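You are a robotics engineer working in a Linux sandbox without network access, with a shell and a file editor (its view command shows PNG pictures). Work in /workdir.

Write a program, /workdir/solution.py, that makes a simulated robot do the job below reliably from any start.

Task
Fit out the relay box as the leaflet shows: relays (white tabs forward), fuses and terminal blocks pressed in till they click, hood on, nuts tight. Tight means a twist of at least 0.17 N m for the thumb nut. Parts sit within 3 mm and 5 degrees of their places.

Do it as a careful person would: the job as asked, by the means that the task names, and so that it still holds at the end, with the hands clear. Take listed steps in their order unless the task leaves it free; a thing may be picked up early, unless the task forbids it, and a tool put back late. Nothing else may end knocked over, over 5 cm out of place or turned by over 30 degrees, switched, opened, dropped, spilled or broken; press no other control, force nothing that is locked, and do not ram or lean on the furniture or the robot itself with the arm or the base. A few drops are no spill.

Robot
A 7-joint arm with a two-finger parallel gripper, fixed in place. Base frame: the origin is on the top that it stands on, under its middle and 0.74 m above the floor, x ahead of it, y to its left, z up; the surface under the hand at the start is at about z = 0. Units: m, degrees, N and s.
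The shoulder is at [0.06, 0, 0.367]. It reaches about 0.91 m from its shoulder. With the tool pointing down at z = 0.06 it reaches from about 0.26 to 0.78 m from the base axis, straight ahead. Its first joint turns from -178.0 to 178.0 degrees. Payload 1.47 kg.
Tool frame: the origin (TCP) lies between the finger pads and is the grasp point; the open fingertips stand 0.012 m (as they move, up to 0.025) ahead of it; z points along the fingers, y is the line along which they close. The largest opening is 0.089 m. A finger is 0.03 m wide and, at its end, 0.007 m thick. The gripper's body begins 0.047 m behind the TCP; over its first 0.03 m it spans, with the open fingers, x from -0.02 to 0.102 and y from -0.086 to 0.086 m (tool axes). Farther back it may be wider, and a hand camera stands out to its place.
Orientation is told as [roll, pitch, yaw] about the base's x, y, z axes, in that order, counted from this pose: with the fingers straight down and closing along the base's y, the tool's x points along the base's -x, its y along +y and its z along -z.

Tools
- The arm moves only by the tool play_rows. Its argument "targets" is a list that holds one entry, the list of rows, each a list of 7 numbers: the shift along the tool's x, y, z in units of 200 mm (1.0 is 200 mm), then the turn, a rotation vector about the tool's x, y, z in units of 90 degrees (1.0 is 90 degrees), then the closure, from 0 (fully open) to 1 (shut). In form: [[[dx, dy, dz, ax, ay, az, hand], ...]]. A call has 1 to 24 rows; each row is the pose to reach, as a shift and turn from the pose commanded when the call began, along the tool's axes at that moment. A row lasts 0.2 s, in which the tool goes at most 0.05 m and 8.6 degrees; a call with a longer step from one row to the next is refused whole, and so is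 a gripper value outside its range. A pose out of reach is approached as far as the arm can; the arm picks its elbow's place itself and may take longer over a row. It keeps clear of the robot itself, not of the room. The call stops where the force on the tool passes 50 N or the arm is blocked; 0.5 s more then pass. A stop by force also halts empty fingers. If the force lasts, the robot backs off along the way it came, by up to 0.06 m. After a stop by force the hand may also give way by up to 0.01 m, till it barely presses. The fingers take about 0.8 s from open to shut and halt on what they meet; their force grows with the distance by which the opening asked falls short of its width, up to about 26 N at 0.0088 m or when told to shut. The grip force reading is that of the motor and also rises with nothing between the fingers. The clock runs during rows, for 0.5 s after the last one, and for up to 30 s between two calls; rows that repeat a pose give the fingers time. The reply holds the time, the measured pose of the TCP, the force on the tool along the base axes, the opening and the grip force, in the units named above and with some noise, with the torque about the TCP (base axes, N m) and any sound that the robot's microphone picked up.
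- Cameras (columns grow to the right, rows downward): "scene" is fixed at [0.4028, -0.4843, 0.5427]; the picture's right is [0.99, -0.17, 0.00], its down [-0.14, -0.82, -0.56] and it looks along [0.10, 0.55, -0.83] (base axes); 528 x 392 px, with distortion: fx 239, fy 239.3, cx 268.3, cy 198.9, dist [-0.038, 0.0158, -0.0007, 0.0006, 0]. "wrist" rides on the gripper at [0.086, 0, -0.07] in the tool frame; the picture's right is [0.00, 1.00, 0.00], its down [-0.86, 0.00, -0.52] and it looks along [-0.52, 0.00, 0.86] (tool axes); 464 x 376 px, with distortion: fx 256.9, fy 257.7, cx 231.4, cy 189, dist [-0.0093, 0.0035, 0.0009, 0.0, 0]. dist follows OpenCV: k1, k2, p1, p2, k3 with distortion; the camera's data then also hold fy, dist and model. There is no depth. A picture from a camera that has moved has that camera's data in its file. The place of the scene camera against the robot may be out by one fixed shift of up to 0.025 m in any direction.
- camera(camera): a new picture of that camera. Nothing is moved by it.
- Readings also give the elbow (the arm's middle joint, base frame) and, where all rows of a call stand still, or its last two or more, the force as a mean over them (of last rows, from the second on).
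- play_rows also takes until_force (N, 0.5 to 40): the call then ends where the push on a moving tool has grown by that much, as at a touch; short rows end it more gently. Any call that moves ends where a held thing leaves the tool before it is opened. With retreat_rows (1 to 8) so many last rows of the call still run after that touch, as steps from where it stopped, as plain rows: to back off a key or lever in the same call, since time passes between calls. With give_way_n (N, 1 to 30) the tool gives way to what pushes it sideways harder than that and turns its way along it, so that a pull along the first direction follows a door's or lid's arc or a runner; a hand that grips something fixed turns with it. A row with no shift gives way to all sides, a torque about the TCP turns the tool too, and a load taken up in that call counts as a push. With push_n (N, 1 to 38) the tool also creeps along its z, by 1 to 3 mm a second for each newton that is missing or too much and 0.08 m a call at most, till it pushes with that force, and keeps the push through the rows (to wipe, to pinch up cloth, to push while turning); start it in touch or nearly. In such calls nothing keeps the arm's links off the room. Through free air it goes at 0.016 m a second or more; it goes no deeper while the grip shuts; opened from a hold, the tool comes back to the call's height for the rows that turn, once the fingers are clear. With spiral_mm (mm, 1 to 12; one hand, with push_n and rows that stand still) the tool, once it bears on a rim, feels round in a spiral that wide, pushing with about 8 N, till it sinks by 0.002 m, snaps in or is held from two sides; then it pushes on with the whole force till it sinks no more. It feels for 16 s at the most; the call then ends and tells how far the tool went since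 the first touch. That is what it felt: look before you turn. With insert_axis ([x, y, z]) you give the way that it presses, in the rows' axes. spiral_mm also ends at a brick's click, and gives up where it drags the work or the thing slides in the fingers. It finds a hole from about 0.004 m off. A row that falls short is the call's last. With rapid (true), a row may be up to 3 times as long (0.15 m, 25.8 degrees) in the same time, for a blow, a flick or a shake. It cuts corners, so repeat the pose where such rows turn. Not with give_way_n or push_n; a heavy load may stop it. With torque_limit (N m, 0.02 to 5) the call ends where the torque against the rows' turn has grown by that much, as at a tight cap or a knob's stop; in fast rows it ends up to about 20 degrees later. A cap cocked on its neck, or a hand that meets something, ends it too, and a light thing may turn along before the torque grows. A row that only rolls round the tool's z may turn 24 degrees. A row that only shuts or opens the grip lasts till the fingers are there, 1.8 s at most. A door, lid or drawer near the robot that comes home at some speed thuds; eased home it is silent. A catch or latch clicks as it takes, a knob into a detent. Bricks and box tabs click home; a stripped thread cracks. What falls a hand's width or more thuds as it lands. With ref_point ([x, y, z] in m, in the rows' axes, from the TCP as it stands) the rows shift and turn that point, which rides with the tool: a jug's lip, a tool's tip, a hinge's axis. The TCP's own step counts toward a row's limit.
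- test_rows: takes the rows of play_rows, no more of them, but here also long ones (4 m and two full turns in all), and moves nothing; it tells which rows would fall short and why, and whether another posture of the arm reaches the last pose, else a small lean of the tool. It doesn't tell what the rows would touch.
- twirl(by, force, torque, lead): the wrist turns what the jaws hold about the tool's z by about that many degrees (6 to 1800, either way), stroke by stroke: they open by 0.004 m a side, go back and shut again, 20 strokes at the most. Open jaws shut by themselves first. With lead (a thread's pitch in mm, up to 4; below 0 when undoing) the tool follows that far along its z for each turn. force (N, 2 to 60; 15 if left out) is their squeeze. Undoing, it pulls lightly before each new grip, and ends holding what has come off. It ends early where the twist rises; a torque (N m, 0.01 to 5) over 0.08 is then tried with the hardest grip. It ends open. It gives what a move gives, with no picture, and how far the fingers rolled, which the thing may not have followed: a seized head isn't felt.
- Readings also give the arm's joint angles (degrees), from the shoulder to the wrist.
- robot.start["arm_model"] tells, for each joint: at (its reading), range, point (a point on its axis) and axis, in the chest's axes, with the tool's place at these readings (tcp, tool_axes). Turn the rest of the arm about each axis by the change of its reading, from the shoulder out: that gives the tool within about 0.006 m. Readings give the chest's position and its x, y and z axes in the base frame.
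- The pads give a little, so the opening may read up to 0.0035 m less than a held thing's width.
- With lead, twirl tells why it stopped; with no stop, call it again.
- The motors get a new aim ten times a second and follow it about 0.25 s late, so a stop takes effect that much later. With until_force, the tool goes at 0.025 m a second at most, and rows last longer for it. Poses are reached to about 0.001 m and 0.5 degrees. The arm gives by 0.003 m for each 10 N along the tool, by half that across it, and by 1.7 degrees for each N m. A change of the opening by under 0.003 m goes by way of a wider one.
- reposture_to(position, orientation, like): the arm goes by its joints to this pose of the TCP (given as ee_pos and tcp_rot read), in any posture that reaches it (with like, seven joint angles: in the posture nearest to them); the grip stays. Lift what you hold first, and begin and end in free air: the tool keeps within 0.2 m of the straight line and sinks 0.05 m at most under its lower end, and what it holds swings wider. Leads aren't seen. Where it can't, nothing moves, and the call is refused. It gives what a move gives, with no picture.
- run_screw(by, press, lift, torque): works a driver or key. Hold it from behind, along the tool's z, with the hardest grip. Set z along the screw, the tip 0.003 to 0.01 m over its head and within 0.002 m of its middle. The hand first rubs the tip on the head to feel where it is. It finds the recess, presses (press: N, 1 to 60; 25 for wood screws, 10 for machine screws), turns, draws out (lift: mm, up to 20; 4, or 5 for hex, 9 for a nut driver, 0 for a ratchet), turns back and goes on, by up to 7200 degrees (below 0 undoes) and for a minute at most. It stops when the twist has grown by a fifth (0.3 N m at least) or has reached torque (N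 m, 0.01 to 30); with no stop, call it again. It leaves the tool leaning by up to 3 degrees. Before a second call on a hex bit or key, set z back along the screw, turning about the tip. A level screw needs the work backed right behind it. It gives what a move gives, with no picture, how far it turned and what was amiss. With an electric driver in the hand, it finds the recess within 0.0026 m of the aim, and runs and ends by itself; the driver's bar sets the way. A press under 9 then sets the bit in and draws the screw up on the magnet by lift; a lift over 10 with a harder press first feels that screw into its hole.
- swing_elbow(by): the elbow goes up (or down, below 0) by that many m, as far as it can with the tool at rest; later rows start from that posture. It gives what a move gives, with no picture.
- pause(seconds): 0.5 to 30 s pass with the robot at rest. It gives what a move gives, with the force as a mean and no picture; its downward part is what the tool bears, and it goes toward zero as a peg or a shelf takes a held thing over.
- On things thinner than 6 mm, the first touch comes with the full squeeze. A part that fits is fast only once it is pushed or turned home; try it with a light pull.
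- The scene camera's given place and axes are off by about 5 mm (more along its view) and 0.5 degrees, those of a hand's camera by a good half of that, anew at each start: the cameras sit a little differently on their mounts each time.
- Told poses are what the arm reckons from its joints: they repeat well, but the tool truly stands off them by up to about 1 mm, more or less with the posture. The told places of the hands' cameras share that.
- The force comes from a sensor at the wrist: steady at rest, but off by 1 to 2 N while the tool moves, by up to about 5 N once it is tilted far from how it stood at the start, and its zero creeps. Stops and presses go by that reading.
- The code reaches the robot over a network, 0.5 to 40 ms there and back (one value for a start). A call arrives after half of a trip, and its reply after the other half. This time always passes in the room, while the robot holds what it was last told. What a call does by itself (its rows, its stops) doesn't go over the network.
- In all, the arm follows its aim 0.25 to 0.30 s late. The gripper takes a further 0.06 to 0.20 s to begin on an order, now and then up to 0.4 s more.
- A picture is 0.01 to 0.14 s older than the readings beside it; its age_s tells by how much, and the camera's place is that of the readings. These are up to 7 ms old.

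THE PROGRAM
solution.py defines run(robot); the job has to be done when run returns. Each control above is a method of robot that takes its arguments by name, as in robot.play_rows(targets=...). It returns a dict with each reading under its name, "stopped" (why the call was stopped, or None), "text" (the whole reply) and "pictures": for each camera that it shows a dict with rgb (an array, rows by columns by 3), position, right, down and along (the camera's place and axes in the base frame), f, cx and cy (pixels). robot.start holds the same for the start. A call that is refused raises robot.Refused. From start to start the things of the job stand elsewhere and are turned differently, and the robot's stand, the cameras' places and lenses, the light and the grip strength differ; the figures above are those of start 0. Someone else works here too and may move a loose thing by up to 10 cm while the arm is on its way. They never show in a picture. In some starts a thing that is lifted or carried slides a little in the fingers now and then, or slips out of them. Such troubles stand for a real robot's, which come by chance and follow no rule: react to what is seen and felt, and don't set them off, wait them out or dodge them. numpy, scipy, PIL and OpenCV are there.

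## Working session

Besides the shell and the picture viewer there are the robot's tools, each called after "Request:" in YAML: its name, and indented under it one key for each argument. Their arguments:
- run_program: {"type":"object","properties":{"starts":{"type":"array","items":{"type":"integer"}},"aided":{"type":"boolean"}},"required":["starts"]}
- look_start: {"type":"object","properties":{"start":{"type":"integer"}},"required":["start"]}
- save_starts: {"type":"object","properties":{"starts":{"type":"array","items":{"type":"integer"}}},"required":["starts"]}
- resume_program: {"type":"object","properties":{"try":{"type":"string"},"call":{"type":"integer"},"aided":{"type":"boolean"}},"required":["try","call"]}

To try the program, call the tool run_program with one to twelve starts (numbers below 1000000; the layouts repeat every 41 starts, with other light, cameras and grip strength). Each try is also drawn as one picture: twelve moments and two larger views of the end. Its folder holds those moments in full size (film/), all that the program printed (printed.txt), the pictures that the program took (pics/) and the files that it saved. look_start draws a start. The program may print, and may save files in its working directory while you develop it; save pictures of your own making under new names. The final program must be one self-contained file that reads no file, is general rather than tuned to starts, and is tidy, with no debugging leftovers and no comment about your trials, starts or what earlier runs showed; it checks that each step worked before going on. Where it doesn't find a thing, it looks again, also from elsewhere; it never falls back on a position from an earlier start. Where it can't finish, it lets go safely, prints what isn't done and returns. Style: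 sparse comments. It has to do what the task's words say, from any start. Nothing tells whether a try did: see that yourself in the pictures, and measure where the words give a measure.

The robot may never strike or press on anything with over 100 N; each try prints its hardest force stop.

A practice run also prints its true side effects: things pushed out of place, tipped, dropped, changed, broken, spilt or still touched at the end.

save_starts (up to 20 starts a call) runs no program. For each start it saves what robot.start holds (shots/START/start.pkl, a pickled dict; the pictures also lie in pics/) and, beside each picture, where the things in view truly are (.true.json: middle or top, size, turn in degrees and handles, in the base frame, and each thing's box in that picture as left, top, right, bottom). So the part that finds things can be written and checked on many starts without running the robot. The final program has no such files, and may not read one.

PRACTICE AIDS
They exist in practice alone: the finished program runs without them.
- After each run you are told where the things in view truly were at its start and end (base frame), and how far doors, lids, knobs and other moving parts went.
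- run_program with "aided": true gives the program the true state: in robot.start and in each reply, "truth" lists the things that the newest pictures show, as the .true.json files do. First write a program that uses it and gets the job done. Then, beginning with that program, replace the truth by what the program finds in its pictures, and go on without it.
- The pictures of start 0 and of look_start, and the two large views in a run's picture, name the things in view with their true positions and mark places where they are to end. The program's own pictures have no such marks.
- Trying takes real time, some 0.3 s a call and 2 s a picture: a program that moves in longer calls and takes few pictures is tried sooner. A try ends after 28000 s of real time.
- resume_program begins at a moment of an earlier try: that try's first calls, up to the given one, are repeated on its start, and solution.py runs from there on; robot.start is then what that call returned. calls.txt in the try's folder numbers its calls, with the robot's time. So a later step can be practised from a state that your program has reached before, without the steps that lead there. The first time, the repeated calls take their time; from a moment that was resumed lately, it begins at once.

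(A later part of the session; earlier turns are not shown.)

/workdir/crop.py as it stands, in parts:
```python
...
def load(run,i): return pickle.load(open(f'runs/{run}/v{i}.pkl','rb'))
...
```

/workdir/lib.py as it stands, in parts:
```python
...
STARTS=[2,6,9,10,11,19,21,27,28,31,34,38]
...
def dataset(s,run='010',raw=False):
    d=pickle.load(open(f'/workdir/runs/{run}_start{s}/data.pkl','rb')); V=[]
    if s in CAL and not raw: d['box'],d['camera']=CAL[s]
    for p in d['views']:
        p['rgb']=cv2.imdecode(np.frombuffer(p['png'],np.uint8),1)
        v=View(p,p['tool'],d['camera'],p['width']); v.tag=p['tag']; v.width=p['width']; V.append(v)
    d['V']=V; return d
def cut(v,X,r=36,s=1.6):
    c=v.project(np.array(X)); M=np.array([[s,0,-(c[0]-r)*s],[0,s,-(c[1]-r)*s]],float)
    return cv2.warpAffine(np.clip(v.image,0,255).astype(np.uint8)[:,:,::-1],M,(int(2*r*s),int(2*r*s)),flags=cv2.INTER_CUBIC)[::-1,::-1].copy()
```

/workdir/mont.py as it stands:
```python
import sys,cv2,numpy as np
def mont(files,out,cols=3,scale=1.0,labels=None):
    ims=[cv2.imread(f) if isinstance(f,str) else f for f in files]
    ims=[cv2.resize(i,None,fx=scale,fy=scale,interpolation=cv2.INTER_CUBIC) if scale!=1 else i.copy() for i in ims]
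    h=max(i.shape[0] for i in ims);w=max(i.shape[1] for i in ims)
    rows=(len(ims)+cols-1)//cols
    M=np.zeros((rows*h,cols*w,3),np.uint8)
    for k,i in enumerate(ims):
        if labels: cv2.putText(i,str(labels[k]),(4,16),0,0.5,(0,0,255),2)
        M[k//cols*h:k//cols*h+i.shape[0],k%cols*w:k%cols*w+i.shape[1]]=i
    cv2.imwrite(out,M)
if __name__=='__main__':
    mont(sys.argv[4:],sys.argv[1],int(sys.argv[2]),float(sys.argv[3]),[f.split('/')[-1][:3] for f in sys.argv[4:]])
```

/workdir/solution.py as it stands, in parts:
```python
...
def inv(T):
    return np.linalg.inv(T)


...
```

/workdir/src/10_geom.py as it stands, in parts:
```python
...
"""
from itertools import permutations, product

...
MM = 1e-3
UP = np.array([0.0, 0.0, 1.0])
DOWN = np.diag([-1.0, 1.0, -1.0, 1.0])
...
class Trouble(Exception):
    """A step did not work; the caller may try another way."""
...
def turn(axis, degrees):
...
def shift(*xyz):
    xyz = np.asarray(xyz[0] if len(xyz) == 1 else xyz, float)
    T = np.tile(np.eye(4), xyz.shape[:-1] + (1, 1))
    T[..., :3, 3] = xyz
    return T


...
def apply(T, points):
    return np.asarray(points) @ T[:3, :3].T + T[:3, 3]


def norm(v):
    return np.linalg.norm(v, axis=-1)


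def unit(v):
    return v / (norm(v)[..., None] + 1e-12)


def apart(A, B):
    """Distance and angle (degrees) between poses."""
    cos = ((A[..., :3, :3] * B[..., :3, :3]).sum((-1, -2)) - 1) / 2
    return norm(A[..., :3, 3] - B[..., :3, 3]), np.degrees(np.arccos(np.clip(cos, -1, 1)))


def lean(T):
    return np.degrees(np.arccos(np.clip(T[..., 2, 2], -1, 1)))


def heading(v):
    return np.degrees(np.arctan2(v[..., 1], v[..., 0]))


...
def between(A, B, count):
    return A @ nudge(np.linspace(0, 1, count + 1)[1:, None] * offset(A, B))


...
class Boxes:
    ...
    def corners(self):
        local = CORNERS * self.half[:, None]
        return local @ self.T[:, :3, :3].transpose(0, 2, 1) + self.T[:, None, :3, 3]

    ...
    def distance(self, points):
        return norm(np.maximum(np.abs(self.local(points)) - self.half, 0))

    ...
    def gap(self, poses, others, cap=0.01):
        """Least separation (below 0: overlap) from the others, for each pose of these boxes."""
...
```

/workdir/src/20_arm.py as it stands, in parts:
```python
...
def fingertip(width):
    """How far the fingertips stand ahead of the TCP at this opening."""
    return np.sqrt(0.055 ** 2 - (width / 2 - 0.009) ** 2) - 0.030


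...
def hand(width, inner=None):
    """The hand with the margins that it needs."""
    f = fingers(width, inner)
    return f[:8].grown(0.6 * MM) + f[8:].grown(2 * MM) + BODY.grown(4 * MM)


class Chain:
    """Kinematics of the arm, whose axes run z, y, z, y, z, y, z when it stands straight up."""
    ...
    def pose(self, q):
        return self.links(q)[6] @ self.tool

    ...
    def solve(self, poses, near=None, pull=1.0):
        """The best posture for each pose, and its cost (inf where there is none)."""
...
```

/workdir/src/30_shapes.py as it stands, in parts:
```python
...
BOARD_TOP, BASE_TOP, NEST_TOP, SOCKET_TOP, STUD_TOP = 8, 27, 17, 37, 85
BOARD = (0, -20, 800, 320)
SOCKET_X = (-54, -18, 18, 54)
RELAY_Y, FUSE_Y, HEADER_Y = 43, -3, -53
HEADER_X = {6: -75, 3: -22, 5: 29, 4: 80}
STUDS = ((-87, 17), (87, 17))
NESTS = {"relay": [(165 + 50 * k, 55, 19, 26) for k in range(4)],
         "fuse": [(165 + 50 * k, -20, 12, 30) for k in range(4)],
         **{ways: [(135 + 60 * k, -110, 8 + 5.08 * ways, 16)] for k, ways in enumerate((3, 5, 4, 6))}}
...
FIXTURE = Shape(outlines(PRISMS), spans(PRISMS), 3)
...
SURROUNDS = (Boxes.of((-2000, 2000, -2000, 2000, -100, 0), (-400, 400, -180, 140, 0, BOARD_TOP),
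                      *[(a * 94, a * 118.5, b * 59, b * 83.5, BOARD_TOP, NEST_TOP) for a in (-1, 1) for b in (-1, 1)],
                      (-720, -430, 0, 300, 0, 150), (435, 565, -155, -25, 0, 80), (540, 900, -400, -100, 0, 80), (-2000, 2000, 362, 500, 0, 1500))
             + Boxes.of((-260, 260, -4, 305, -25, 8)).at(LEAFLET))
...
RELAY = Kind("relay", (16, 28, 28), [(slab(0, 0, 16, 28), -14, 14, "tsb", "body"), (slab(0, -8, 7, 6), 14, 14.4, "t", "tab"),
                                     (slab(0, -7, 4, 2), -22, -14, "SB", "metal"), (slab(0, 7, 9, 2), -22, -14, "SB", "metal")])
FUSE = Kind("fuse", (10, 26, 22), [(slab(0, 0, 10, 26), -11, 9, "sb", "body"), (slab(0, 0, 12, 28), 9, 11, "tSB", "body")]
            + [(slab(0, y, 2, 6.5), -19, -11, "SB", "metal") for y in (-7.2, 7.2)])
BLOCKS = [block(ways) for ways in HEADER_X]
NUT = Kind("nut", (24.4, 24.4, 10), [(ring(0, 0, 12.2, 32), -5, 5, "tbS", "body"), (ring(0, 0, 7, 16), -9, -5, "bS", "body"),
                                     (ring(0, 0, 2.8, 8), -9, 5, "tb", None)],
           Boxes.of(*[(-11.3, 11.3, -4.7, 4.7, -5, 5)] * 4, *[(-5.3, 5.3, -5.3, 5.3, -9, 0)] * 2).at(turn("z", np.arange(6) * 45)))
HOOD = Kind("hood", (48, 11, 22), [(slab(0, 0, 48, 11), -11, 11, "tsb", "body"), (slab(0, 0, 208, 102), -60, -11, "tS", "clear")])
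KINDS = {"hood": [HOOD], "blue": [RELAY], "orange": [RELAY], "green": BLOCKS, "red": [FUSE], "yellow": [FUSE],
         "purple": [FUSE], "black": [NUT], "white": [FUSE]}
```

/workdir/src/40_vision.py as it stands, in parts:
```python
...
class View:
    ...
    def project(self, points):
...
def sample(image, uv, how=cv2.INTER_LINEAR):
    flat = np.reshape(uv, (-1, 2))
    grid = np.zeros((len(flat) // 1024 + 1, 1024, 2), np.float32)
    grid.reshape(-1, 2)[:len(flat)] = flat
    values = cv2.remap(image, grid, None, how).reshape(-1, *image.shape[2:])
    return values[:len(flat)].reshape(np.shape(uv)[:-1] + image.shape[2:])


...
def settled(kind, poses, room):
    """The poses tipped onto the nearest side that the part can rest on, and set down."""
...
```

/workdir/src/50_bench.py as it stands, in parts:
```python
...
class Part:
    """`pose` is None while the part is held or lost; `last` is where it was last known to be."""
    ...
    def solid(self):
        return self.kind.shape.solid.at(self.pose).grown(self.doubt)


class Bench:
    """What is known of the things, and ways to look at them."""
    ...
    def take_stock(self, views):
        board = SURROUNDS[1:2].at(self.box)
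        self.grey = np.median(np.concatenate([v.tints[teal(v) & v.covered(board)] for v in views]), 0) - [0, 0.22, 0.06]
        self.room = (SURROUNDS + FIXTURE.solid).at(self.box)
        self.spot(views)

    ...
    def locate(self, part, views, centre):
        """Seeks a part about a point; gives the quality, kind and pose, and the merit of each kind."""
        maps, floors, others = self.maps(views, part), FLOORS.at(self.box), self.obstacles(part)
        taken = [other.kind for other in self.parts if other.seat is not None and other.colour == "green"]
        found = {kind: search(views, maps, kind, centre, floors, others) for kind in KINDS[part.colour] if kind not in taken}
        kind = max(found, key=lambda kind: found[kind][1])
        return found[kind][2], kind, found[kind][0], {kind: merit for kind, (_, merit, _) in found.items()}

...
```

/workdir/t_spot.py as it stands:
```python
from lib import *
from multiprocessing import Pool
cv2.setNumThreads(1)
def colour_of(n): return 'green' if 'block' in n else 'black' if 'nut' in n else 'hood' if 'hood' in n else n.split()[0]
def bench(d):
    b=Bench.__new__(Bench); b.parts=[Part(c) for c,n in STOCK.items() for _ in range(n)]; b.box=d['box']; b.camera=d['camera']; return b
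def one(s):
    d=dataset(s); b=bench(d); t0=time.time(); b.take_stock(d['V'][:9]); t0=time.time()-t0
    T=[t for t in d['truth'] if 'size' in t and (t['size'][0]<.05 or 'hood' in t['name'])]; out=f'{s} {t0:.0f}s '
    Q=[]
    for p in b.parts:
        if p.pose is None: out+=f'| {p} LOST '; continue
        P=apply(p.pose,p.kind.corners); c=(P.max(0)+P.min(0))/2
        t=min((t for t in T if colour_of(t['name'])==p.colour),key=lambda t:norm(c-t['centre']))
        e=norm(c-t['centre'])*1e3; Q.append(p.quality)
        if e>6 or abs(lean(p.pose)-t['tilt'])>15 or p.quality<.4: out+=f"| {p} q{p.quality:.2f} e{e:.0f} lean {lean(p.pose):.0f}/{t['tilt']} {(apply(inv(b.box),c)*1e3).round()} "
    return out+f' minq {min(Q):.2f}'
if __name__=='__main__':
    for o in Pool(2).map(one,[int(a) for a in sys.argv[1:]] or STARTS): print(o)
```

```bash
cd /workdir && ls src && wc -l src/*
ls runs | tail -20; ls runs/007_start0 | head -30; sed -n 1,60p runs/006_start0/printed.txt 2>/dev/null | cut -c1-400
```

```text
10_geom.py
20_arm.py
30_shapes.py
40_vision.py
50_bench.py
  177 src/10_geom.py
  259 src/20_arm.py
  140 src/30_shapes.py
  338 src/40_vision.py
  165 src/50_bench.py
 1079 total
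006_start0
006_start10
006_start3
007_start0
008_start0
009_start0
009_start22
009_start6
010_start10
010_start11
010_start19
010_start2
010_start21
010_start27
010_start28
010_start31
010_start34
010_start38
010_start6
010_start9
calls.txt
f0.pkl
f10.pkl
f3.pkl
f6.pkl
f8.pkl
film
film.png
log.txt
pics
printed.txt
r0.pkl
r1.pkl
r2.pkl
r3.pkl
r4.pkl
r5.pkl
solution.py
0 (array([ 0.50214214, -0.02085786,  0.025     ]), 0.21, 45, 85) [ 0.0001 -0.0001  0.0004] [26.9, 32.1, -22.1, 109.5, -5.5, 61.1, 144.2] 3.1 None 3.4
1 (array([ 0.50214214, -0.02085786,  0.025     ]), 0.21, 90, 59) [ 0.0005  0.0003 -0.0004] [-24.0, 16.0, 18.0, 133.9, -9.4, 31.4, 91.6] 6.5 None 4.9
2 (array([ 0.50214214, -0.02085786,  0.025     ]), 0.21, 135, 59) [0.0002 0.0001 0.0003] [-39.8, 21.0, 34.6, 130.2, -21.4, 34.2, 56.0] 9.6 None 3.6
3 (array([ 0.50214214, -0.02085786,  0.025     ]), 0.21, 180, 59) [0.0004 0.0008 0.    ] [-54.7, 29.4, 52.0, 127.5, -36.7, 39.6, 23.7] 12.5 None 4.3
4 (array([ 0.50214214, -0.02085786,  0.025     ]), 0.21, 225, 70) [-0.0005  0.0001 -0.001 ] [-79.8, 40.7, 70.0, 136.6, -56.2, 34.3, -12.7] 15.5 None 3.5
5 (array([ 0.50214214, -0.02085786,  0.025     ]), 0.21, -45, 59) [ 0.0004 -0.0002 -0.0002] [-76.9, 51.9, 77.9, 132.3, -65.7, 57.6, -91.0] 19.3 None 5.1
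6 (array([ 0.50214214, -0.02085786,  0.03      ]), 0.25, 45, 30) [0.0004 0.0001 0.0002] [-73.5, 7.8, 51.0, 151.3, 60.9, 24.2, 55.0] 24.5 None 7.0
7 (array([ 0.50214214, -0.02085786,  0.02      ]), 0.16, 45, 80) [-0.0008 -0.0001 -0.0007] [22.6, 35.3, -18.3, 113.9, -3.6, 49.0, 143.5] 29.2 None 5.7
8 (array([ 0.50214214, -0.07742641,  0.02      ]), 0.15, 45, 80) [ 0.0011 -0.0001  0.    ] [18.6, 37.0, -20.6, 114.1, -3.5, 46.0, 138.0] 32.6 None 3.9
9 (array([ 0.44557359, -0.02085786,  0.02      ]), 0.15, 45, 80) [-0.0002  0.0006 -0.0002] [33.1, 31.4, -26.8, 126.4, 1.5, 42.4, 141.5] 36.1 None 4.3
10 (array([ 0.57992388, -0.07035534,  0.07      ]), 0.15, 45, 40) [ 0.0004 -0.0004 -0.0002] [-12.4, 23.8, 1.1, 125.0, 38.1, 25.2, 89.5] 39.9 None 4.2
11 (array([ 0.65770563, -0.20470563,  0.01      ]), 0.25, 45, 88) [-0.0001 -0.0005 -0.0007] [-1.9, 67.7, -15.8, 42.1, -9.0, 88.1, 126.5] 44.2 None 5.4
12 (array([ 0.65770563, -0.20470563,  0.01      ]), 0.22, 135, 70) [-0.0003 -0.0005 -0.0003] [-42.1, 44.7, 29.1, 94.6, -39.5, 40.9, 52.8] 47.3 None 4.0
13 (array([ 0.65770563, -0.20470563,  0.01      ]), 0.22, 45, 35) [ 0.0019 -0.0004  0.0007] [-56.5, 45.2, 29.1, 101.0, 6.6, 33.8, 93.8] 50.7 None 3.3
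14 (array([0.34657864, 0.17006097, 0.06      ]), 0.2, 45, 88) [ 0.0003 -0.0004  0.0005] [49.5, 19.2, -15.4, 122.7, -0.3, 67.4, 169.2] 55.4 None 5.7
15 (array([0.34657864, 0.17006097, 0.06      ]), 0.2, 135, 50) [-0.0003 -0.0003 -0.0006] [34.8, -2.1, -12.9, 151.1, 13.2, 35.6, 55.8] 59.1 None 4.4
16 (array([0.34657864, 0.17006097, 0.06      ]), 0.2, 225, 70) [ 0.0008 -0.001   0.0002] [66.1, -15.3, -43.3, 165.2, -22.0, 16.8, -1.6] 61.8 None 2.9
17 ([0.274, -0.022, 0.015], 0.14, 135, 59) [ 0.0005 -0.      0.0002] [58.6, -74.5, -105.6, 172.0, -103.2, 72.6, 95.4] 65.4 None 5.6
18 ([0.274, -0.022, 0.015], 0.16, 180, 45) [-0.0009  0.0002  0.0002] [90.6, -17.6, -105.7, 162.9, -38.8, 33.0, 22.8] 69.9 None 5.7
19 (array([0.7072031 , 0.04278175, 0.07      ]), 0.15, 45, 45) [-0.0006 -0.0004  0.0004] [27.4, 47.4, -32.7, 92.1, 49.3, 44.6, 105.2] 74.5 None 4.8
20 (array([0.67184776, 0.07813708, 0.07      ]), 0.145, 45, 45) [0.0001 0.0011 0.0005] [28.9, 41.2, -26.9, 100.7, 44.1, 38.0, 110.2] 77.4 None 3.8
```

```bash
cd /workdir && cat > src/60_plan.py <<'E'
# ---------------------------------------------------------------- planning grasps

BACK = 0.04
STEEPEST = 63
Move = namedtuple("Move", "cost grasp width opening goal first second")


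def twins(kind, pose):
    """The poses in which a part looks the same."""
    return pose @ turn("z", np.arange(0, 360, {RELAY: 360, NUT: 30}.get(kind, 180)))


class Grasps:
    """Tool poses in a part's frame, with the fingertips level with its middle; `way` numbers their directions."""

    def __init__(self, kind, axis, angles):
        half = np.array([0.002, kind.half[1], kind.half[2]]) if kind is NUT else kind.half[[1 - axis, axis, 2]]
        self.width = 2 * half[1] + (0.002 if kind is FUSE else 0)
        face = half * np.array(list(product(np.linspace(-0.95, 0.95, 14), [0], np.linspace(-0.95, 0.95, 14))))
        rounds = np.arange(0, 360, 30 if kind is NUT else 180) + 90 * (1 - axis)
        rows = []
        for way, (angle, yaw) in enumerate(product(angles, rounds)):
            tool = turn("y", angle) @ DOWN
            x, _, z = (face @ tool[:3, :3]).T
            for side in np.arange(-21, 22, 3) * MM if angle else np.array([0, -3, 3, -6, 6]) * MM:
                under = np.abs(x - side) < 0.0145
                if under.mean() > 0.3:
                    rows.append((way, turn("z", yaw) @ tool @ shift(side, 0, -fingertip(self.width)), side,
                                 np.where(under, z, np.inf), min(z[under].min() + 0.017, z.max() - 0.0005)))
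        self.way, self.poses, self.side, self.spots, self.deepest = (np.array(column) for column in zip(*rows))
        self.area = 4 * half[0] * half[2] * (6 if kind is NUT else 1)

    def at(self, index, depth):
        return self.poses[index] @ shift(depth[:, None] * UP)

    def hold(self, index, depth):
        """The side (mm) of a square as large as the patch that a pad covers."""
        return np.sqrt((self.spots[index] < depth[:, None]).mean(1) * self.area) / MM

    def narrow(self, index, depth, pose, shape, obstacles):
        """Of these grasps, those that can take a part at a pose, and how deep they can go."""
        keep = (pose @ self.poses[index])[:, 2, 2] < -np.cos(np.radians(STEEPEST))
        index, high = index[keep], depth[keep]
        low = np.minimum(np.quantile(self.spots[index], min(0.9, 40e-6 / self.area), axis=1, method="lower"), high)
        obstacles = obstacles[obstacles.distance(pose[:3, 3]) < 0.26]
        keep = shape.gap(pose @ self.at(index, low), obstacles, MM) > 0.4 * MM
        index, low, high = index[keep], low[keep], high[keep]
        for share in (1, 0.5, 0.5, 0.5, 0.5):
            middle, todo = low + share * (high - low), high - low > 0.4 * MM
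            free = np.ones(len(index), bool)
            free[todo] = shape.gap(pose @ self.at(index[todo], middle[todo]), obstacles, MM) > 0.4 * MM
            low, high = np.where(free & todo, middle, low), np.where(free, high, middle)
        keep = self.hold(index, low) > 6.3
        return index[keep], low[keep]

    def best(self, index, depth):
        """The firmest grasp for each direction, and its cost."""
        cost = 70 / self.hold(index, depth) + np.abs(self.side[index]) * 40
        order = np.argsort(cost)
        order = order[np.unique(self.way[index[order]], return_index=True)[1]]
        return index[order], depth[order], cost[order]


def backed(tool, way=BACK):
    return tool @ shift(0, 0, -way)


def raised(tool, way=BACK):
    return shift(0, 0, way) @ tool


def lifted(tool):
    return shift(unit(UP - tool[:3, 2]) * BACK) @ tool


def moves(chain, kind, pose, goals, obstacles, from_top):
    """Ways to take a part from a pose to any of the goals with one grasp, the best first."""
    def effort(tools):
        postures, cost = chain.solve(tools)
        cost += (lean(tools @ DOWN) / 55) ** 4 + (postures[:, 6] / (90 if kind is NUT and from_top else 200)) ** 2
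        return postures, np.where(chain.gap(postures, obstacles) > 0.006, cost, np.inf)

    def approach(tool, posture, shape, ends):
        """The posture at the first of the ends, if the ways to all of them are clear."""
        path = np.concatenate([between(tool, end, 5) for end in ends])
        postures, cost = chain.solve(np.array(ends), posture, 10)
        if cost.max() < 30 and shape.gap(path, obstacles, MM).min() > 0 and chain.gap(postures, obstacles).min() > 0.006:
            return postures[0]

    found = []
    for axis in (1,) if kind in (NUT, HOOD) else (0, 1):
        grasps = Grasps(kind, axis, [0] if from_top else np.arange(-180, 180, 10 if kind is NUT else 5))
        for spare in (8 * MM, 4.5 * MM):
            shape = hand(grasps.width + spare, grasps.width)
            index, depth = grasps.narrow(np.arange(len(grasps.way)), grasps.deepest, pose, shape, obstacles)
            picks, deep, grip = grasps.best(index, depth)
            first, cost = np.zeros((grasps.way.max() + 1, 7)), np.full(grasps.way.max() + 1, np.inf)
            first[grasps.way[picks]], cost[grasps.way[picks]] = effort(pose @ grasps.at(picks, deep))
            keep, before = cost[grasps.way[index]] < 25, len(found)
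            for goal in goals if keep.any() else ():
                both, deep, grip = grasps.best(*grasps.narrow(index[keep], depth[keep], goal, shape, obstacles))
                tools = grasps.at(both, deep)
                second, total = effort(goal @ tools)
                total += grip + cost[grasps.way[both]] + 3 * (spare < 8 * MM) + 3 * apart(pose, goal)[0]
                found += [Move(total[i], tools[i], grasps.width, grasps.width + spare, goal, first[grasps.way[both[i]]], second[i])
                          for i in np.nonzero(total < 45)[0]]
            if min((move.cost for move in found[before:]), default=np.inf) < 11:
                break
    for move in sorted(found, key=lambda move: move.cost):
        shape, a, b = hand(move.opening, move.width), pose @ move.grasp, move.goal @ move.grasp
        first = approach(a, move.first, shape, [backed(a), lifted(a)])
        second = None if first is None else approach(b, move.second, shape, [raised(b), backed(b)])
        if second is not None:
            yield move._replace(first=first, second=second)


E
sed -i 's/^from itertools import permutations, product/from collections import namedtuple\nfrom itertools import permutations, product/' src/10_geom.py
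cat > t_stock.py <<'E'
# builds a world model (close views) for each dataset layout -> stock.pkl
from t_spot import *
def two(s):
    d=dataset(s); b=bench(d); b.take_stock(d['V'][:9]); C=[v for v in d['V'] if isinstance(v.tag,tuple)]
    for p in b.parts:
        tag=min((v.tag for v in C if colour_of(v.tag[0])==p.colour),key=lambda t:norm(p.last-t[1]))
        q,p.kind,T,m=b.locate(p,[v for v in C if v.tag==tag],p.last); p.put(T,.001)
    return s,dict(box=b.box,model=d['model'],parts=[(p.colour,p.kind.name,p.pose) for p in b.parts])
if __name__=='__main__': pickle.dump(dict(Pool(2).map(two,STARTS)),open('stock.pkl','wb'))
E
export OMP_NUM_THREADS=1 OPENBLAS_NUM_THREADS=1; time python t_stock.py
```

```text
real	4m29.991s
user	8m45.012s
sys	0m3.278s
```

```bash
cd /workdir && cat > src/70_job.py <<'E'
# ---------------------------------------------------------------- the job

RELAYS = ("blue", "orange", "orange", "blue")
FUSES = ("red", "yellow", "purple", "white")
HOOD_TOP = 76
PINS = 8 * MM
TIGHT = 0.17


class Fitter(Bench):
    """Handles the parts."""

    def seats(self, part):
        """The free places of a part in the box, as the leaflet shows them, in the frame of the box."""
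        if part.kind is HOOD:
            places = [(0, STUDS[0][1], HOOD_TOP)]
        elif part.kind is NUT:
            places = [(*stud, HOOD_TOP + 4) for stud in STUDS]
        elif part.kind in BLOCKS:
            places = [(HEADER_X[part.kind.name], HEADER_Y, SOCKET_TOP)]
        else:
            row, y = (RELAYS, RELAY_Y) if part.kind is RELAY else (FUSES, FUSE_Y)
            places = [(x, y, SOCKET_TOP) for x, colour in zip(SOCKET_X, row) if colour == part.colour]
        poses = [shift(np.array(place) * MM + part.kind.half[2] * UP) for place in places]
        return [pose for pose in poses if all(p.seat is None or apart(p.seat, pose)[0] > 0.008 for p in self.parts)]

    def to_seat(self, part, pose):
        goals = [goal for seat in self.seats(part) for goal in twins(part.kind, self.box @ seat)]
        return next(moves(self.arm.chain, part.kind, pose, goals, self.obstacles(part), True), None)

    def free_spots(self, part, count):
        """Level places with room around them, at an easy reach."""
        grid = np.array(list(product(range(-380, 421, 20), range(-340, 121, 20), [40]))) * MM
        x, y, _ = np.abs(grid / MM - [*BOARD[:2], 0]).T
        grid = apply(self.box, grid[np.abs(np.maximum(x - BOARD[2] / 2, y - BOARD[3] / 2)) > 35])
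        room = self.obstacles(part)[2:].distance(grid - 0.025 * UP).min(1)
        reach = norm((grid - self.arm.chain.points[0])[:, :2])
        cost = 25 * np.maximum(0.13 - room, 0) + 10 * np.abs(reach - 0.44) + 1.5 * norm(grid - part.last) + 9 * (room < 0.045)
        spots = []
        for _ in range(count):
            spots.append(grid[cost.argmin()])
            cost[norm(grid - spots[-1]) < 0.09] = np.inf
        return spots

    def stands(self, part):
        """Upright poses from which a part can go into the box: its nests or, for a nut, the table."""
        kind = part.kind
        if kind in (NUT, HOOD):
            poses = settled(kind, shift(self.free_spots(part, 2)), FLOORS.at(self.box))
        else:
            poses = [self.box @ shift(x * MM, y * MM, NEST_TOP * MM + kind.half[2]) for x, y, *_ in NESTS[kind.name]]
            others = self.obstacles(part)[len(self.room.T):]
            poses = [pose for pose in poses if kind.shape.solid.gap(pose, others)[0] > 4 * MM]
        poses = [goal for pose in poses for goal in twins(FUSE if kind is RELAY else kind, pose)]
        return [pose for pose in poses if kind is NUT or self.to_seat(part, pose)]

    def plan(self, part):
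        """The next move for a part, and where it leads: to its seat, to a stand or onto the table."""
        chain, kind, obstacles = self.arm.chain, part.kind, self.obstacles(part)
        direct = self.to_seat(part, part.pose)
        if direct and direct.cost < 16:
            return direct, "seat"
        stands = self.stands(part)
        move = next(moves(chain, kind, part.pose, stands, obstacles, False), None)
        if direct and (not move or direct.cost < move.cost + 6):
            return direct, "seat"
        if move and move.cost < 20:
            return move, "stand"
        sides = [T for T in CUBE if abs(T[2, 0 if kind is FUSE else slice(2)]).max() > 0.9 and T[0, 2] > 0.9]
        rests = np.array([shift(spot) @ turn("z", yaw) @ side for spot in self.free_spots(part, 2)
                          for yaw in range(0, 360, 45) for side in sides])
        tried = []
        for aside in moves(chain, kind, part.pose, settled(kind, rests, FLOORS.at(self.box)), obstacles, False):
            if not any(aside.goal is goal or np.array_equal(aside.goal, goal) for goal in tried):
                tried.append(aside.goal)
                onward = next(moves(chain, kind, aside.goal, stands, obstacles, False), None)
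                if onward and onward.cost < (move.cost - 3 if move else 30):
                    return aside, "table"
                if len(tried) > 12:
                    break
        if move:
            return move, "stand"
        raise Trouble("no way to grasp it")
E
cat > t_planner.py <<'E'
from lib import *
from multiprocessing import Pool
cv2.setNumThreads(1)
ST=pickle.load(open('stock.pkl','rb'))
class A: pass
def fitter(s):
    d=ST[s]; b=Fitter.__new__(Fitter); b.box=d['box']; b.room=(SURROUNDS+FIXTURE.solid).at(b.box); b.parts=[]
    b.arm=A(); b.arm.chain=Chain(d['model'],np.array([0,0,.367]))
    for c,k,T in d['parts']:
        p=Part(c); p.kind=[x for x in KINDS[c] if x.name==k][0]; p.put(T,.001); b.parts.append(p)
    return b
def one(s):
    b=fitter(s); out=f'== {s}'
    for kinds in ([RELAY],[FUSE],BLOCKS,[HOOD],[NUT]):
        for p in [p for p in b.parts if p.kind in kinds]:
            out+=f'\n  {p} l{lean(p.pose):.0f} r{norm(p.last[:2]-[.06,0]):.2f}'; t0=time.time(); 
            if not b.seats(p): out+=' noseat'; continue
            for i in range(4):
                try: m,where=b.plan(p)
                except Trouble as e: out+=f' TROUBLE {e} {(apply(inv(b.box),p.last)*1e3).round()}'; p.pose=None; break
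                out+=f' >{where} c{m.cost:.0f} w{m.width*1e3:.0f}+{(m.opening-m.width)*1e3:.0f} t{lean(p.pose@m.grasp@DOWN):.0f}/{lean(m.goal@m.grasp@DOWN):.0f}'
                p.put(m.goal,0)
                if where=='seat': p.seat=inv(b.box)@m.goal; break
            out+=f' {time.time()-t0:.0f}s'
    return out
if __name__=='__main__':
    for o in Pool(2).imap(one,[int(a) for a in sys.argv[1:]] or STARTS): print(o)
E
export OMP_NUM_THREADS=1 OPENBLAS_NUM_THREADS=1; time python t_planner.py 9 2
```

```text
== 9
  blue relay l0 r0.43 >seat c4 w16+8 t0/0 0s
  blue relay l0 r0.53 >seat c4 w16+8 t0/0 0s
  orange relay l0 r0.36 >seat c4 w16+8 t0/0 0s
  orange relay l0 r0.44 >seat c4 w16+8 t0/0 0s
  red fuse l87 r0.39 >stand c12 w28+8 t27/60 >seat c5 w12+8 t0/0 1s
  yellow fuse l90 r0.70 >table c6 w28+8 t10/10 >stand c12 w28+8 t30/60 >seat c4 w12+8 t0/0 1s
  purple fuse l90 r0.62 >stand c10 w28+8 t40/50 >seat c4 w12+8 t0/0 0s
  white fuse l63 r0.73 TROUBLE no way to grasp it [281. 153.  10.] 1s
  green 6 l0 r0.49 >seat c4 w13+8 t0/0 0s
  green 5 l0 r0.52 >seat c4 w13+8 t0/0 0s
  green 4 l0 r0.34 >seat c4 w13+8 t0/0 0s
  green 3 l0 r0.49 >seat c6 w17+8 t0/0 0s
  hood hood l0 r0.37 >seat c4 w11+8 t0/0 0s
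  black nut l44 r0.27 >seat c7 w24+8 t44/0 0s
  black nut l0 r0.46 >seat c7 w24+8 t0/0 0s
== 2
  blue relay l0 r0.36 >seat c4 w16+8 t0/0 0s
  blue relay l0 r0.72 >seat c7 w16+8 t0/0 0s
  orange relay l0 r0.40 >seat c4 w16+8 t0/0 0s
  orange relay l0 r0.36 >seat c4 w16+8 t0/0 0s
  red fuse l87 r0.66 >table c8 w28+8 t2/5 >stand c11 w28+8 t55/35 >seat c4 w12+8 t0/0 1s
  yellow fuse l87 r0.60 >table c9 w28+8 t24/5 >stand c12 w28+8 t40/50 >seat c4 w12+8 t0/0 2s
  purple fuse l87 r0.52 >stand c10 w28+8 t37/50 >seat c4 w12+8 t0/0 0s
  white fuse l110 r0.73 TROUBLE no way to grasp it [417. -75.   9.] 0s
  green 5 l0 r0.48 >seat c4 w13+8 t0/0 0s
  green 3 l90 r0.39 >stand c10 w17+8 t50/40 >seat c5 w13+8 t0/0 0s
  green 6 l0 r0.71 >seat c8 w13+8 t0/0 0s
  green 4 l0 r0.60 >seat c5 w13+8 t0/0 0s
  hood hood l0 r0.32 >seat c4 w11+8 t0/0 0s
  black nut l0 r0.22 >seat c6 w24+8 t0/0 0s
  black nut l0 r0.41 >seat c6 w24+8 t0/0 0s
real	0m5.172s
user	0m8.255s
sys	0m0.167s
```

```bash
cd /workdir && export OMP_NUM_THREADS=1 OPENBLAS_NUM_THREADS=1; python t_planner.py | grep -v ' r0... >seat c[3-9] w' | cut -c1-150
```

```text
== 2
  red fuse l87 r0.66 >table c8 w28+8 t2/5 >stand c11 w28+8 t55/35 >seat c4 w12+8 t0/0 2s
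  yellow fuse l87 r0.60 >table c9 w28+8 t24/5 >stand c12 w28+8 t40/50 >seat c4 w12+8 t0/0 2s
  purple fuse l87 r0.52 >stand c10 w28+8 t37/50 >seat c4 w12+8 t0/0 0s
  white fuse l110 r0.73 TROUBLE no way to grasp it [417. -75.   9.] 1s
  green 3 l90 r0.39 >stand c10 w17+8 t50/40 >seat c5 w13+8 t0/0 0s
== 6
  blue relay l0 r0.24 >stand c4 w16+8 t10/10 >seat c3 w16+8 t0/0 1s
  red fuse l99 r0.34 >stand c12 w28+8 t39/60 >seat c5 w12+8 t0/0 1s
  yellow fuse l87 r0.38 >stand c11 w28+8 t32/55 >seat c4 w12+8 t0/0 1s
  purple fuse l90 r0.30 >stand c16 w28+4 t35/55 >seat c4 w12+8 t0/0 1s
  white fuse l87 r0.47 >stand c11 w28+8 t47/40 >seat c4 w12+8 t0/0 1s
  green 3 l0 r0.13 >stand c6 w13+8 t30/30 >seat c5 w13+8 t0/0 0s
== 9
  red fuse l87 r0.39 >stand c12 w28+8 t27/60 >seat c5 w12+8 t0/0 1s
  yellow fuse l90 r0.70 >table c6 w28+8 t10/10 >stand c12 w28+8 t30/60 >seat c4 w12+8 t0/0 1s
  purple fuse l90 r0.62 >stand c10 w28+8 t40/50 >seat c4 w12+8 t0/0 0s
  white fuse l63 r0.73 TROUBLE no way to grasp it [281. 153.  10.] 1s
== 10
  orange relay l90 r0.44 >stand c8 w28+8 t40/50 >seat c4 w16+8 t0/0 0s
  red fuse l87 r0.34 TROUBLE no way to grasp it [  55. -105.   13.] 1s
  yellow fuse l87 r0.25 >table c7 w28+8 t2/5 >stand c10 w28+8 t40/50 >seat c4 w12+8 t0/0 2s
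  purple fuse l87 r0.60 >stand c11 w28+8 t47/40 >seat c4 w12+8 t0/0 0s
  white fuse l87 r0.23 >table c7 w28+8 t3/0 >stand c11 w28+8 t40/50 >seat c4 w12+8 t0/0 2s
  green 3 l90 r0.56 >table c7 w13+8 t30/30 >stand c9 w13+8 t50/40 >seat c5 w13+8 t0/0 1s
  green 6 l90 r0.70 >table c9 w32+8 t15/15 >stand c10 w32+8 t40/50 >seat c5 w13+8 t0/0 1s
== 11
  blue relay l53 r0.74 >stand c14 w16+8 t7/60 >seat c4 w16+8 t0/0 0s
  red fuse l87 r0.67 >stand c12 w28+8 t52/35 >seat c5 w12+8 t0/0 1s
  yellow fuse l87 r0.68 >stand c11 w28+8 t47/40 >seat c4 w12+8 t0/0 1s
  purple fuse l87 r0.37 >stand c10 w28+8 t42/45 >seat c4 w12+8 t0/0 1s
  white fuse l87 r0.79 TROUBLE no way to grasp it [375. 134.  13.] 1s
== 19
  red fuse l90 r0.50 >table c8 w28+8 t28/0 >stand c11 w28+8 t40/50 >seat c4 w12+8 t0/0 1s
  yellow fuse l90 r0.70 >table c7 w28+8 t0/0 >stand c11 w28+8 t40/50 >seat c4 w12+8 t0/0 1s
  purple fuse l87 r0.43 >stand c10 w28+8 t42/45 >seat c4 w12+8 t0/0 0s
  white fuse l64 r0.61 >stand c11 w28+8 t19/45 >seat c4 w12+8 t0/0 0s
  green 3 l0 r0.61 TROUBLE no way to grasp it [241. 150.  16.] 0s
== 21
  orange relay l59 r0.62 >stand c9 w28+8 t4/55 >seat c6 w28+8 t0/0 0s
  red fuse l101 r0.58 >table c6 w28+8 t11/10 >stand c11 w28+8 t55/35 >seat c4 w12+8 t0/0 2s
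  yellow fuse l90 r0.47 >stand c12 w28+8 t45/45 >seat c4 w12+8 t0/0 1s
  purple fuse l87 r0.64 >stand c11 w28+8 t42/45 >seat c4 w12+8 t0/0 1s
  green 5 l0 r0.84 >stand c9 w13+8 t40/40 >seat c4 w13+8 t0/0 0s
== 27
  red fuse l90 r0.27 >table c6 w28+8 t0/0 >stand c11 w28+8 t40/50 >seat c5 w12+8 t0/0 2s
  yellow fuse l87 r0.44 >table c7 w28+8 t7/10 >stand c11 w28+8 t40/50 >seat c4 w12+8 t0/0 1s
  purple fuse l78 r0.49 >stand c10 w28+8 t39/40 >seat c4 w12+8 t0/0 0s
  white fuse l87 r0.59 >stand c10 w28+8 t37/50 >seat c4 w12+8 t0/0 0s
  green 5 l90 r0.19 >stand c11 w27+8 t40/50 >seat c4 w13+8 t0/0 0s
  black nut l43 r0.14 >stand c10 w24+8 t17/60 >seat c6 w24+8 t0/0 1s
== 28
  orange relay l90 r0.75 TROUBLE no way to grasp it [321. 186.  13.] 0s
  red fuse l87 r0.60 >table c6 w28+8 t2/5 >stand c10 w28+8 t40/50 >seat c5 w12+8 t0/0 2s
  yellow fuse l87 r0.67 >stand c10 w28+8 t37/50 >seat c4 w12+8 t0/0 0s
  purple fuse l87 r0.40 >stand c10 w28+8 t37/50 >seat c4 w12+8 t0/0 0s
  white fuse l87 r0.65 >stand c10 w28+8 t37/50 >seat c4 w12+8 t0/0 0s
  black nut l90 r0.29 TROUBLE no way to grasp it [  10. -195.   13.] 4s
== 31
  orange relay l90 r0.80 TROUBLE no way to grasp it [446.  40.  13.] 0s
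  red fuse l87 r0.34 >stand c10 w28+8 t42/45 >seat c5 w12+8 t0/0 1s
  yellow fuse l90 r0.32 >table c5 w28+8 t0/0 >stand c10 w28+8 t40/50 >seat c4 w12+8 t0/0 1s
  purple fuse l87 r0.51 >stand c10 w28+8 t37/50 >seat c4 w12+8 t0/0 1s
  white fuse l87 r0.56 TROUBLE no way to grasp it [241. -86.  14.] 1s
  black nut l52 r0.17 TROUBLE no way to grasp it [-146. -190.   13.] 4s
== 34
  blue relay l90 r0.58 >stand c8 w28+8 t30/60 >seat c5 w16+8 t0/0 0s
  orange relay l0 r0.74 >stand c5 w28+8 t20/20 >seat c5 w16+8 t0/0 1s
  orange relay l0 r0.74 >stand c5 w28+8 t20/20 >seat c5 w16+8 t0/0 0s
  red fuse l87 r0.52 >stand c10 w28+8 t42/45 >seat c4 w12+8 t0/0 1s
  yellow fuse l87 r0.45 >stand c11 w28+8 t47/40 >seat c4 w12+8 t0/0 0s
  purple fuse l87 r0.67 >stand c15 w28+4 t32/55 >seat c4 w12+8 t0/0 0s
  white fuse l87 r0.30 >stand c10 w28+8 t42/45 >seat c4 w12+8 t0/0 1s
  green 4 l90 r0.40 >stand c10 w22+8 t50/40 >seat c5 w13+8 t0/0 0s
  green 5 l0 r0.75 >stand c6 w13+8 t15/15 >seat c4 w13+8 t0/0 0s
  black nut l13 r0.20 >stand c7 w24+8 t24/30 >seat c6 w24+8 t0/0 1s
== 38
  red fuse l87 r0.48 >stand c10 w28+8 t47/40 >seat c4 w12+8 t0/0 0s
  yellow fuse l87 r0.48 >table c7 w28+8 t3/0 >stand c11 w28+8 t45/45 >seat c4 w12+8 t0/0 1s
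  purple fuse l87 r0.56 >stand c10 w28+8 t47/40 >seat c4 w12+8 t0/0 0s
  white fuse l87 r0.20 >stand c10 w28+8 t42/45 >seat c4 w12+8 t0/0 1s
  green 3 l177 r0.69 noseat
  green 6 l90 r0.68 >table c8 w32+8 t15/15 >stand c10 w32+8 t40/50 >seat c5 w13+8 t0/0 1s
  black nut l0 r0.11 >stand c6 w24+8 t40/40 >seat c6 w24+8 t0/0 1s
```

```bash
cd /workdir && cat > t_show.py <<'E'
from lib import *
def show(cases):
    ims=[]
    for s,xyz in cases:
        d=dataset(s); X=apply(d['box'],np.array(xyz)*MM); C=[v for v in d['V'] if isinstance(v.tag,tuple)]
        tag=min((v.tag for v in C),key=lambda t:norm(X-t[1])); vs=[v for v in C if v.tag==tag]
        ims.append(np.hstack([cut(v,X,75,1.1) for v in vs]))
    mont(ims,'v/m.png',4,1,[c[0] for c in cases])
if __name__=='__main__':
    show([(2,(417,-75,9)),(9,(281,153,10)),(10,(55,-105,13)),(11,(375,134,13)),(19,(241,150,16)),(28,(321,186,13)),(28,(10,-195,13)),(31,(446,40,13)),(31,(241,-86,14)),(31,(-146,-190,13))])
E
python t_show.py
```

```text
(no output)
```

View /workdir/v/m.png

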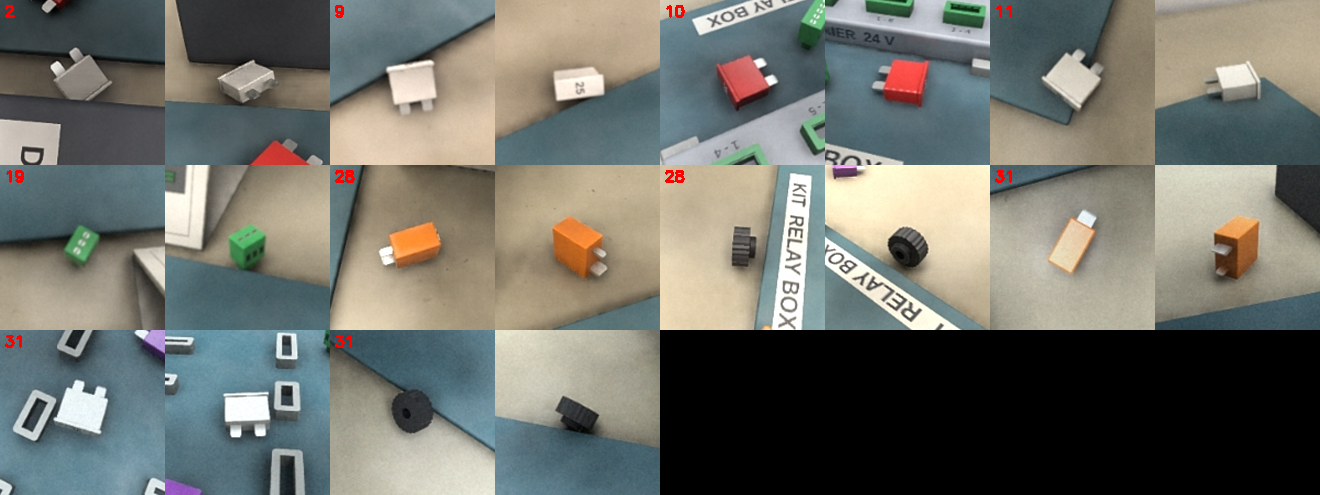

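```bash
cd /workdir && cat > t_leaf.py <<'E'
from lib import *
ims=[]
for s in STARTS:
    d=dataset(s)
    print(s,[(t['name'][-8:],(apply(inv(d['box']),t['centre'])*1e3).round(),t.get('size'),round((t['yaw']-heading(d['box'][:3,0])+180)%360-180),t['tilt']) for t in d['truth'] if not any(k in t['name'] for k in('fuse','block','nut','e relay','board'))and 'base' not in t['name']])
d=dataset(19); V=d['V']
def wire(v,B):
    im=np.clip(v.image,0,255).astype(np.uint8)[:,:,::-1].copy()
    for C in B.corners():
        for i in range(8):
            for j in range(i):
                if bin(i^j).count('1')==1:
                    uv=v.project(np.linspace(C[i],C[j],20)); uv=uv[(np.abs(uv)<900).all(1)]
                    cv2.polylines(im,[(uv*16).astype(np.int32)],False,(255,0,255),1,cv2.LINE_AA,4)
    return im
B=SURROUNDS[6:].at(d['box'])
idx=[i for i,v in enumerate(V) if (sample(v.free,v.project(apply(d['box'],np.array([[.25,.2,.05],[.45,-.08,.05]]))))>0).any()]
print(idx)
mont([wire(V[i],B) for i in idx[:6]],'v/m.png',3,1,idx)
E
python t_leaf.py
```

```text
Traceback (most recent call last):
  File "/workdir/t_leaf.py", line 5, in <module>
    print(s,[(t['name'][-8:],(apply(inv(d['box']),t['centre'])*1e3).round(),t.get('size'),round((t['yaw']-heading(d['box'][:3,0])+180)%360-180),t['tilt']) for t in d['truth'] if not any(k in t['name'] for k in('fuse','block','nut','e relay','board'))and 'base' not in t['name']])
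                                                                                                 ~^^^^^^^
KeyError: 'yaw'
```

View /workdir/v/m.png

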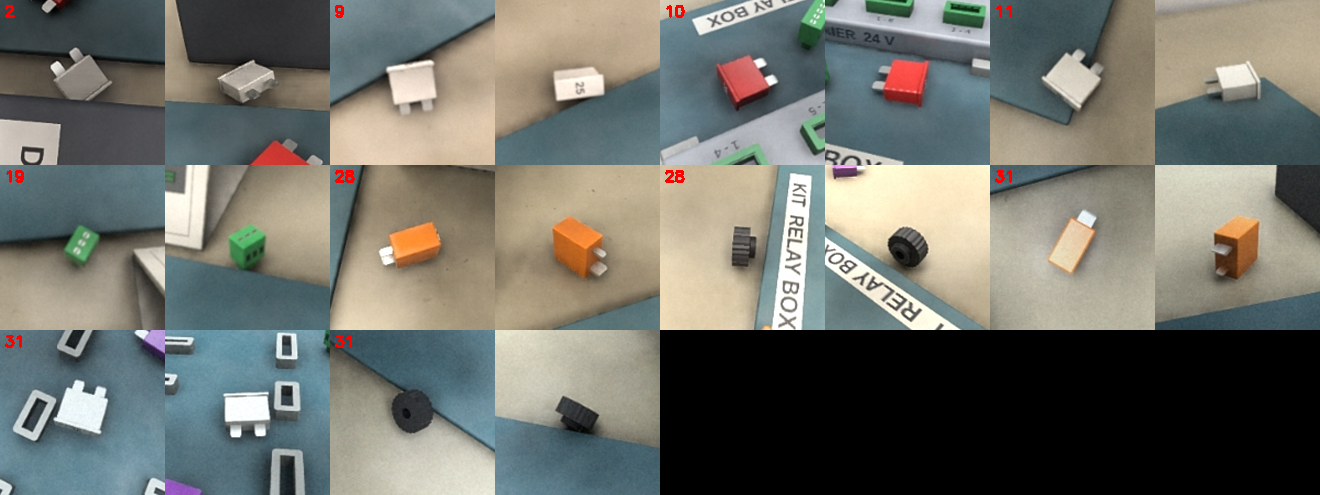

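```bash
cd /workdir && sed -i "s/and 'base' not in t\['name'\]/and 'base' not in t['name'] and 'yaw' in t/" t_leaf.py && python t_leaf.py | sed 's/array//g'
```

```text
2 [('ear hood', ([-245.,   25.,   44.]), [0.208, 0.102, 0.071], 0, 0), (' leaflet', ([  1., 248., 133.]), [0.42, 0.193, 0.265], 0, 0), ('ss label', ([ 500., -127.,   75.]), [0.1, 0.092, 0.0], 0, 0), ('l feeder', ([500., -89.,  38.]), [0.12, 0.118, 0.075], 0, 0)]
6 [('ear hood', ([-245.,   26.,   45.]), [0.208, 0.102, 0.071], 0, 0), ('l feeder', ([500., -89.,  38.]), [0.12, 0.118, 0.075], 0, 0), ('ss label', ([ 500., -126.,   75.]), [0.1, 0.092, 0.0], 0, 0), (' leaflet', ([-19., 253., 134.]), [0.42, 0.193, 0.265], 1, 0)]
9 [('ear hood', ([-245.,   25.,   44.]), [0.208, 0.102, 0.071], 0, 0), (' leaflet', ([ -9., 251., 133.]), [0.42, 0.193, 0.265], -1, 0), ('ss label', ([ 500., -127.,   75.]), [0.1, 0.092, 0.0], 0, 0), ('l feeder', ([500., -90.,  38.]), [0.12, 0.118, 0.075], 0, 0), ('ndry tub', ([-539.,  166.,   45.]), [0.31, 0.24, 0.09], -90, 0)]
10 [('ear hood', ([-316.,   86.,   43.]), [0.208, 0.102, 0.071], 94, 0), ('ss label', ([ 500., -127.,   76.]), [0.1, 0.092, 0.0], 0, 0), ('l feeder', ([501., -90.,  39.]), [0.12, 0.118, 0.075], 0, 0), (' leaflet', ([  0., 248., 133.]), [0.42, 0.193, 0.265], 0, 0)]
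11 [('ear hood', ([-245.,   25.,   44.]), [0.208, 0.102, 0.071], 0, 0), (' leaflet', ([  1., 247., 133.]), [0.42, 0.193, 0.265], 0, 0), ('ss label', ([ 500., -128.,   73.]), [0.1, 0.092, 0.0], 0, 0), ('l feeder', ([500., -90.,  36.]), [0.12, 0.118, 0.075], 0, 0)]
19 [('ear hood', ([-245.,   25.,   44.]), [0.208, 0.102, 0.071], 0, 0), ('ss label', ([ 500., -126.,   75.]), [0.1, 0.092, 0.0], 0, 0), (' leaflet', ([  0., 248., 133.]), [0.42, 0.193, 0.265], 0, 0), ('l feeder', ([501., -89.,  38.]), [0.12, 0.118, 0.075], 0, 0)]
21 [('ear hood', ([-246.,   25.,   44.]), [0.208, 0.102, 0.071], 0, 0), (' leaflet', ([  8., 251., 133.]), [0.42, 0.193, 0.265], 0, 0), ('ss label', ([ 500., -126.,   74.]), [0.1, 0.092, 0.0], 0, 0), ('ndry tub', ([-541.,  165.,   46.]), [0.31, 0.24, 0.09], -90, 0), ('l feeder', ([499., -89.,  37.]), [0.12, 0.118, 0.075], 0, 0)]
27 [('ear hood', ([-286.,   31.,   44.]), [0.208, 0.102, 0.071], -17, 0), (' leaflet', ([ -1., 248., 133.]), [0.42, 0.193, 0.265], 0, 0), ('ss label', ([ 500., -125.,   75.]), [0.1, 0.092, 0.0], 0, 0), ('l feeder', ([500., -89.,  38.]), [0.12, 0.118, 0.075], 0, 0)]
28 [('ear hood', ([-269.,   41.,   44.]), [0.208, 0.102, 0.071], -162, 0), ('ss label', ([ 500., -126.,   75.]), [0.1, 0.092, 0.0], 0, 0), (' leaflet', ([ 42., 254., 133.]), [0.42, 0.193, 0.265], 0, 0), ('l feeder', ([500., -89.,  38.]), [0.12, 0.118, 0.075], 0, 0)]
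31 [('ear hood', ([-245.,   25.,   44.]), [0.208, 0.102, 0.071], 0, 0), ('ss label', ([ 500., -127.,   75.]), [0.1, 0.092, 0.0], 0, 0), ('l feeder', ([500., -89.,  38.]), [0.12, 0.118, 0.075], 0, 0), (' leaflet', ([  1., 248., 133.]), [0.42, 0.193, 0.265], 0, 0)]
34 [('ear hood', ([-182.,   -1.,   44.]), [0.208, 0.102, 0.071], -87, 0), ('ss label', ([ 500., -126.,   75.]), [0.1, 0.092, 0.0], 0, 0), (' leaflet', ([ -0., 248., 133.]), [0.42, 0.193, 0.265], 0, 0), ('l feeder', ([500., -89.,  38.]), [0.12, 0.118, 0.075], 0, 0)]
38 [('ear hood', ([-245.,   26.,   44.]), [0.208, 0.102, 0.071], 0, 0), (' leaflet', ([-24., 254., 133.]), [0.42, 0.193, 0.265], 0, 0), ('ss label', ([ 500., -127.,   75.]), [0.1, 0.092, 0.0], 0, 0), ('l feeder', ([501., -89.,  38.]), [0.12, 0.118, 0.075], 0, 0)]
[3, 8, 9, 23, 26, 27, 31, 33, 34, 36, 37, 38, 39]
```

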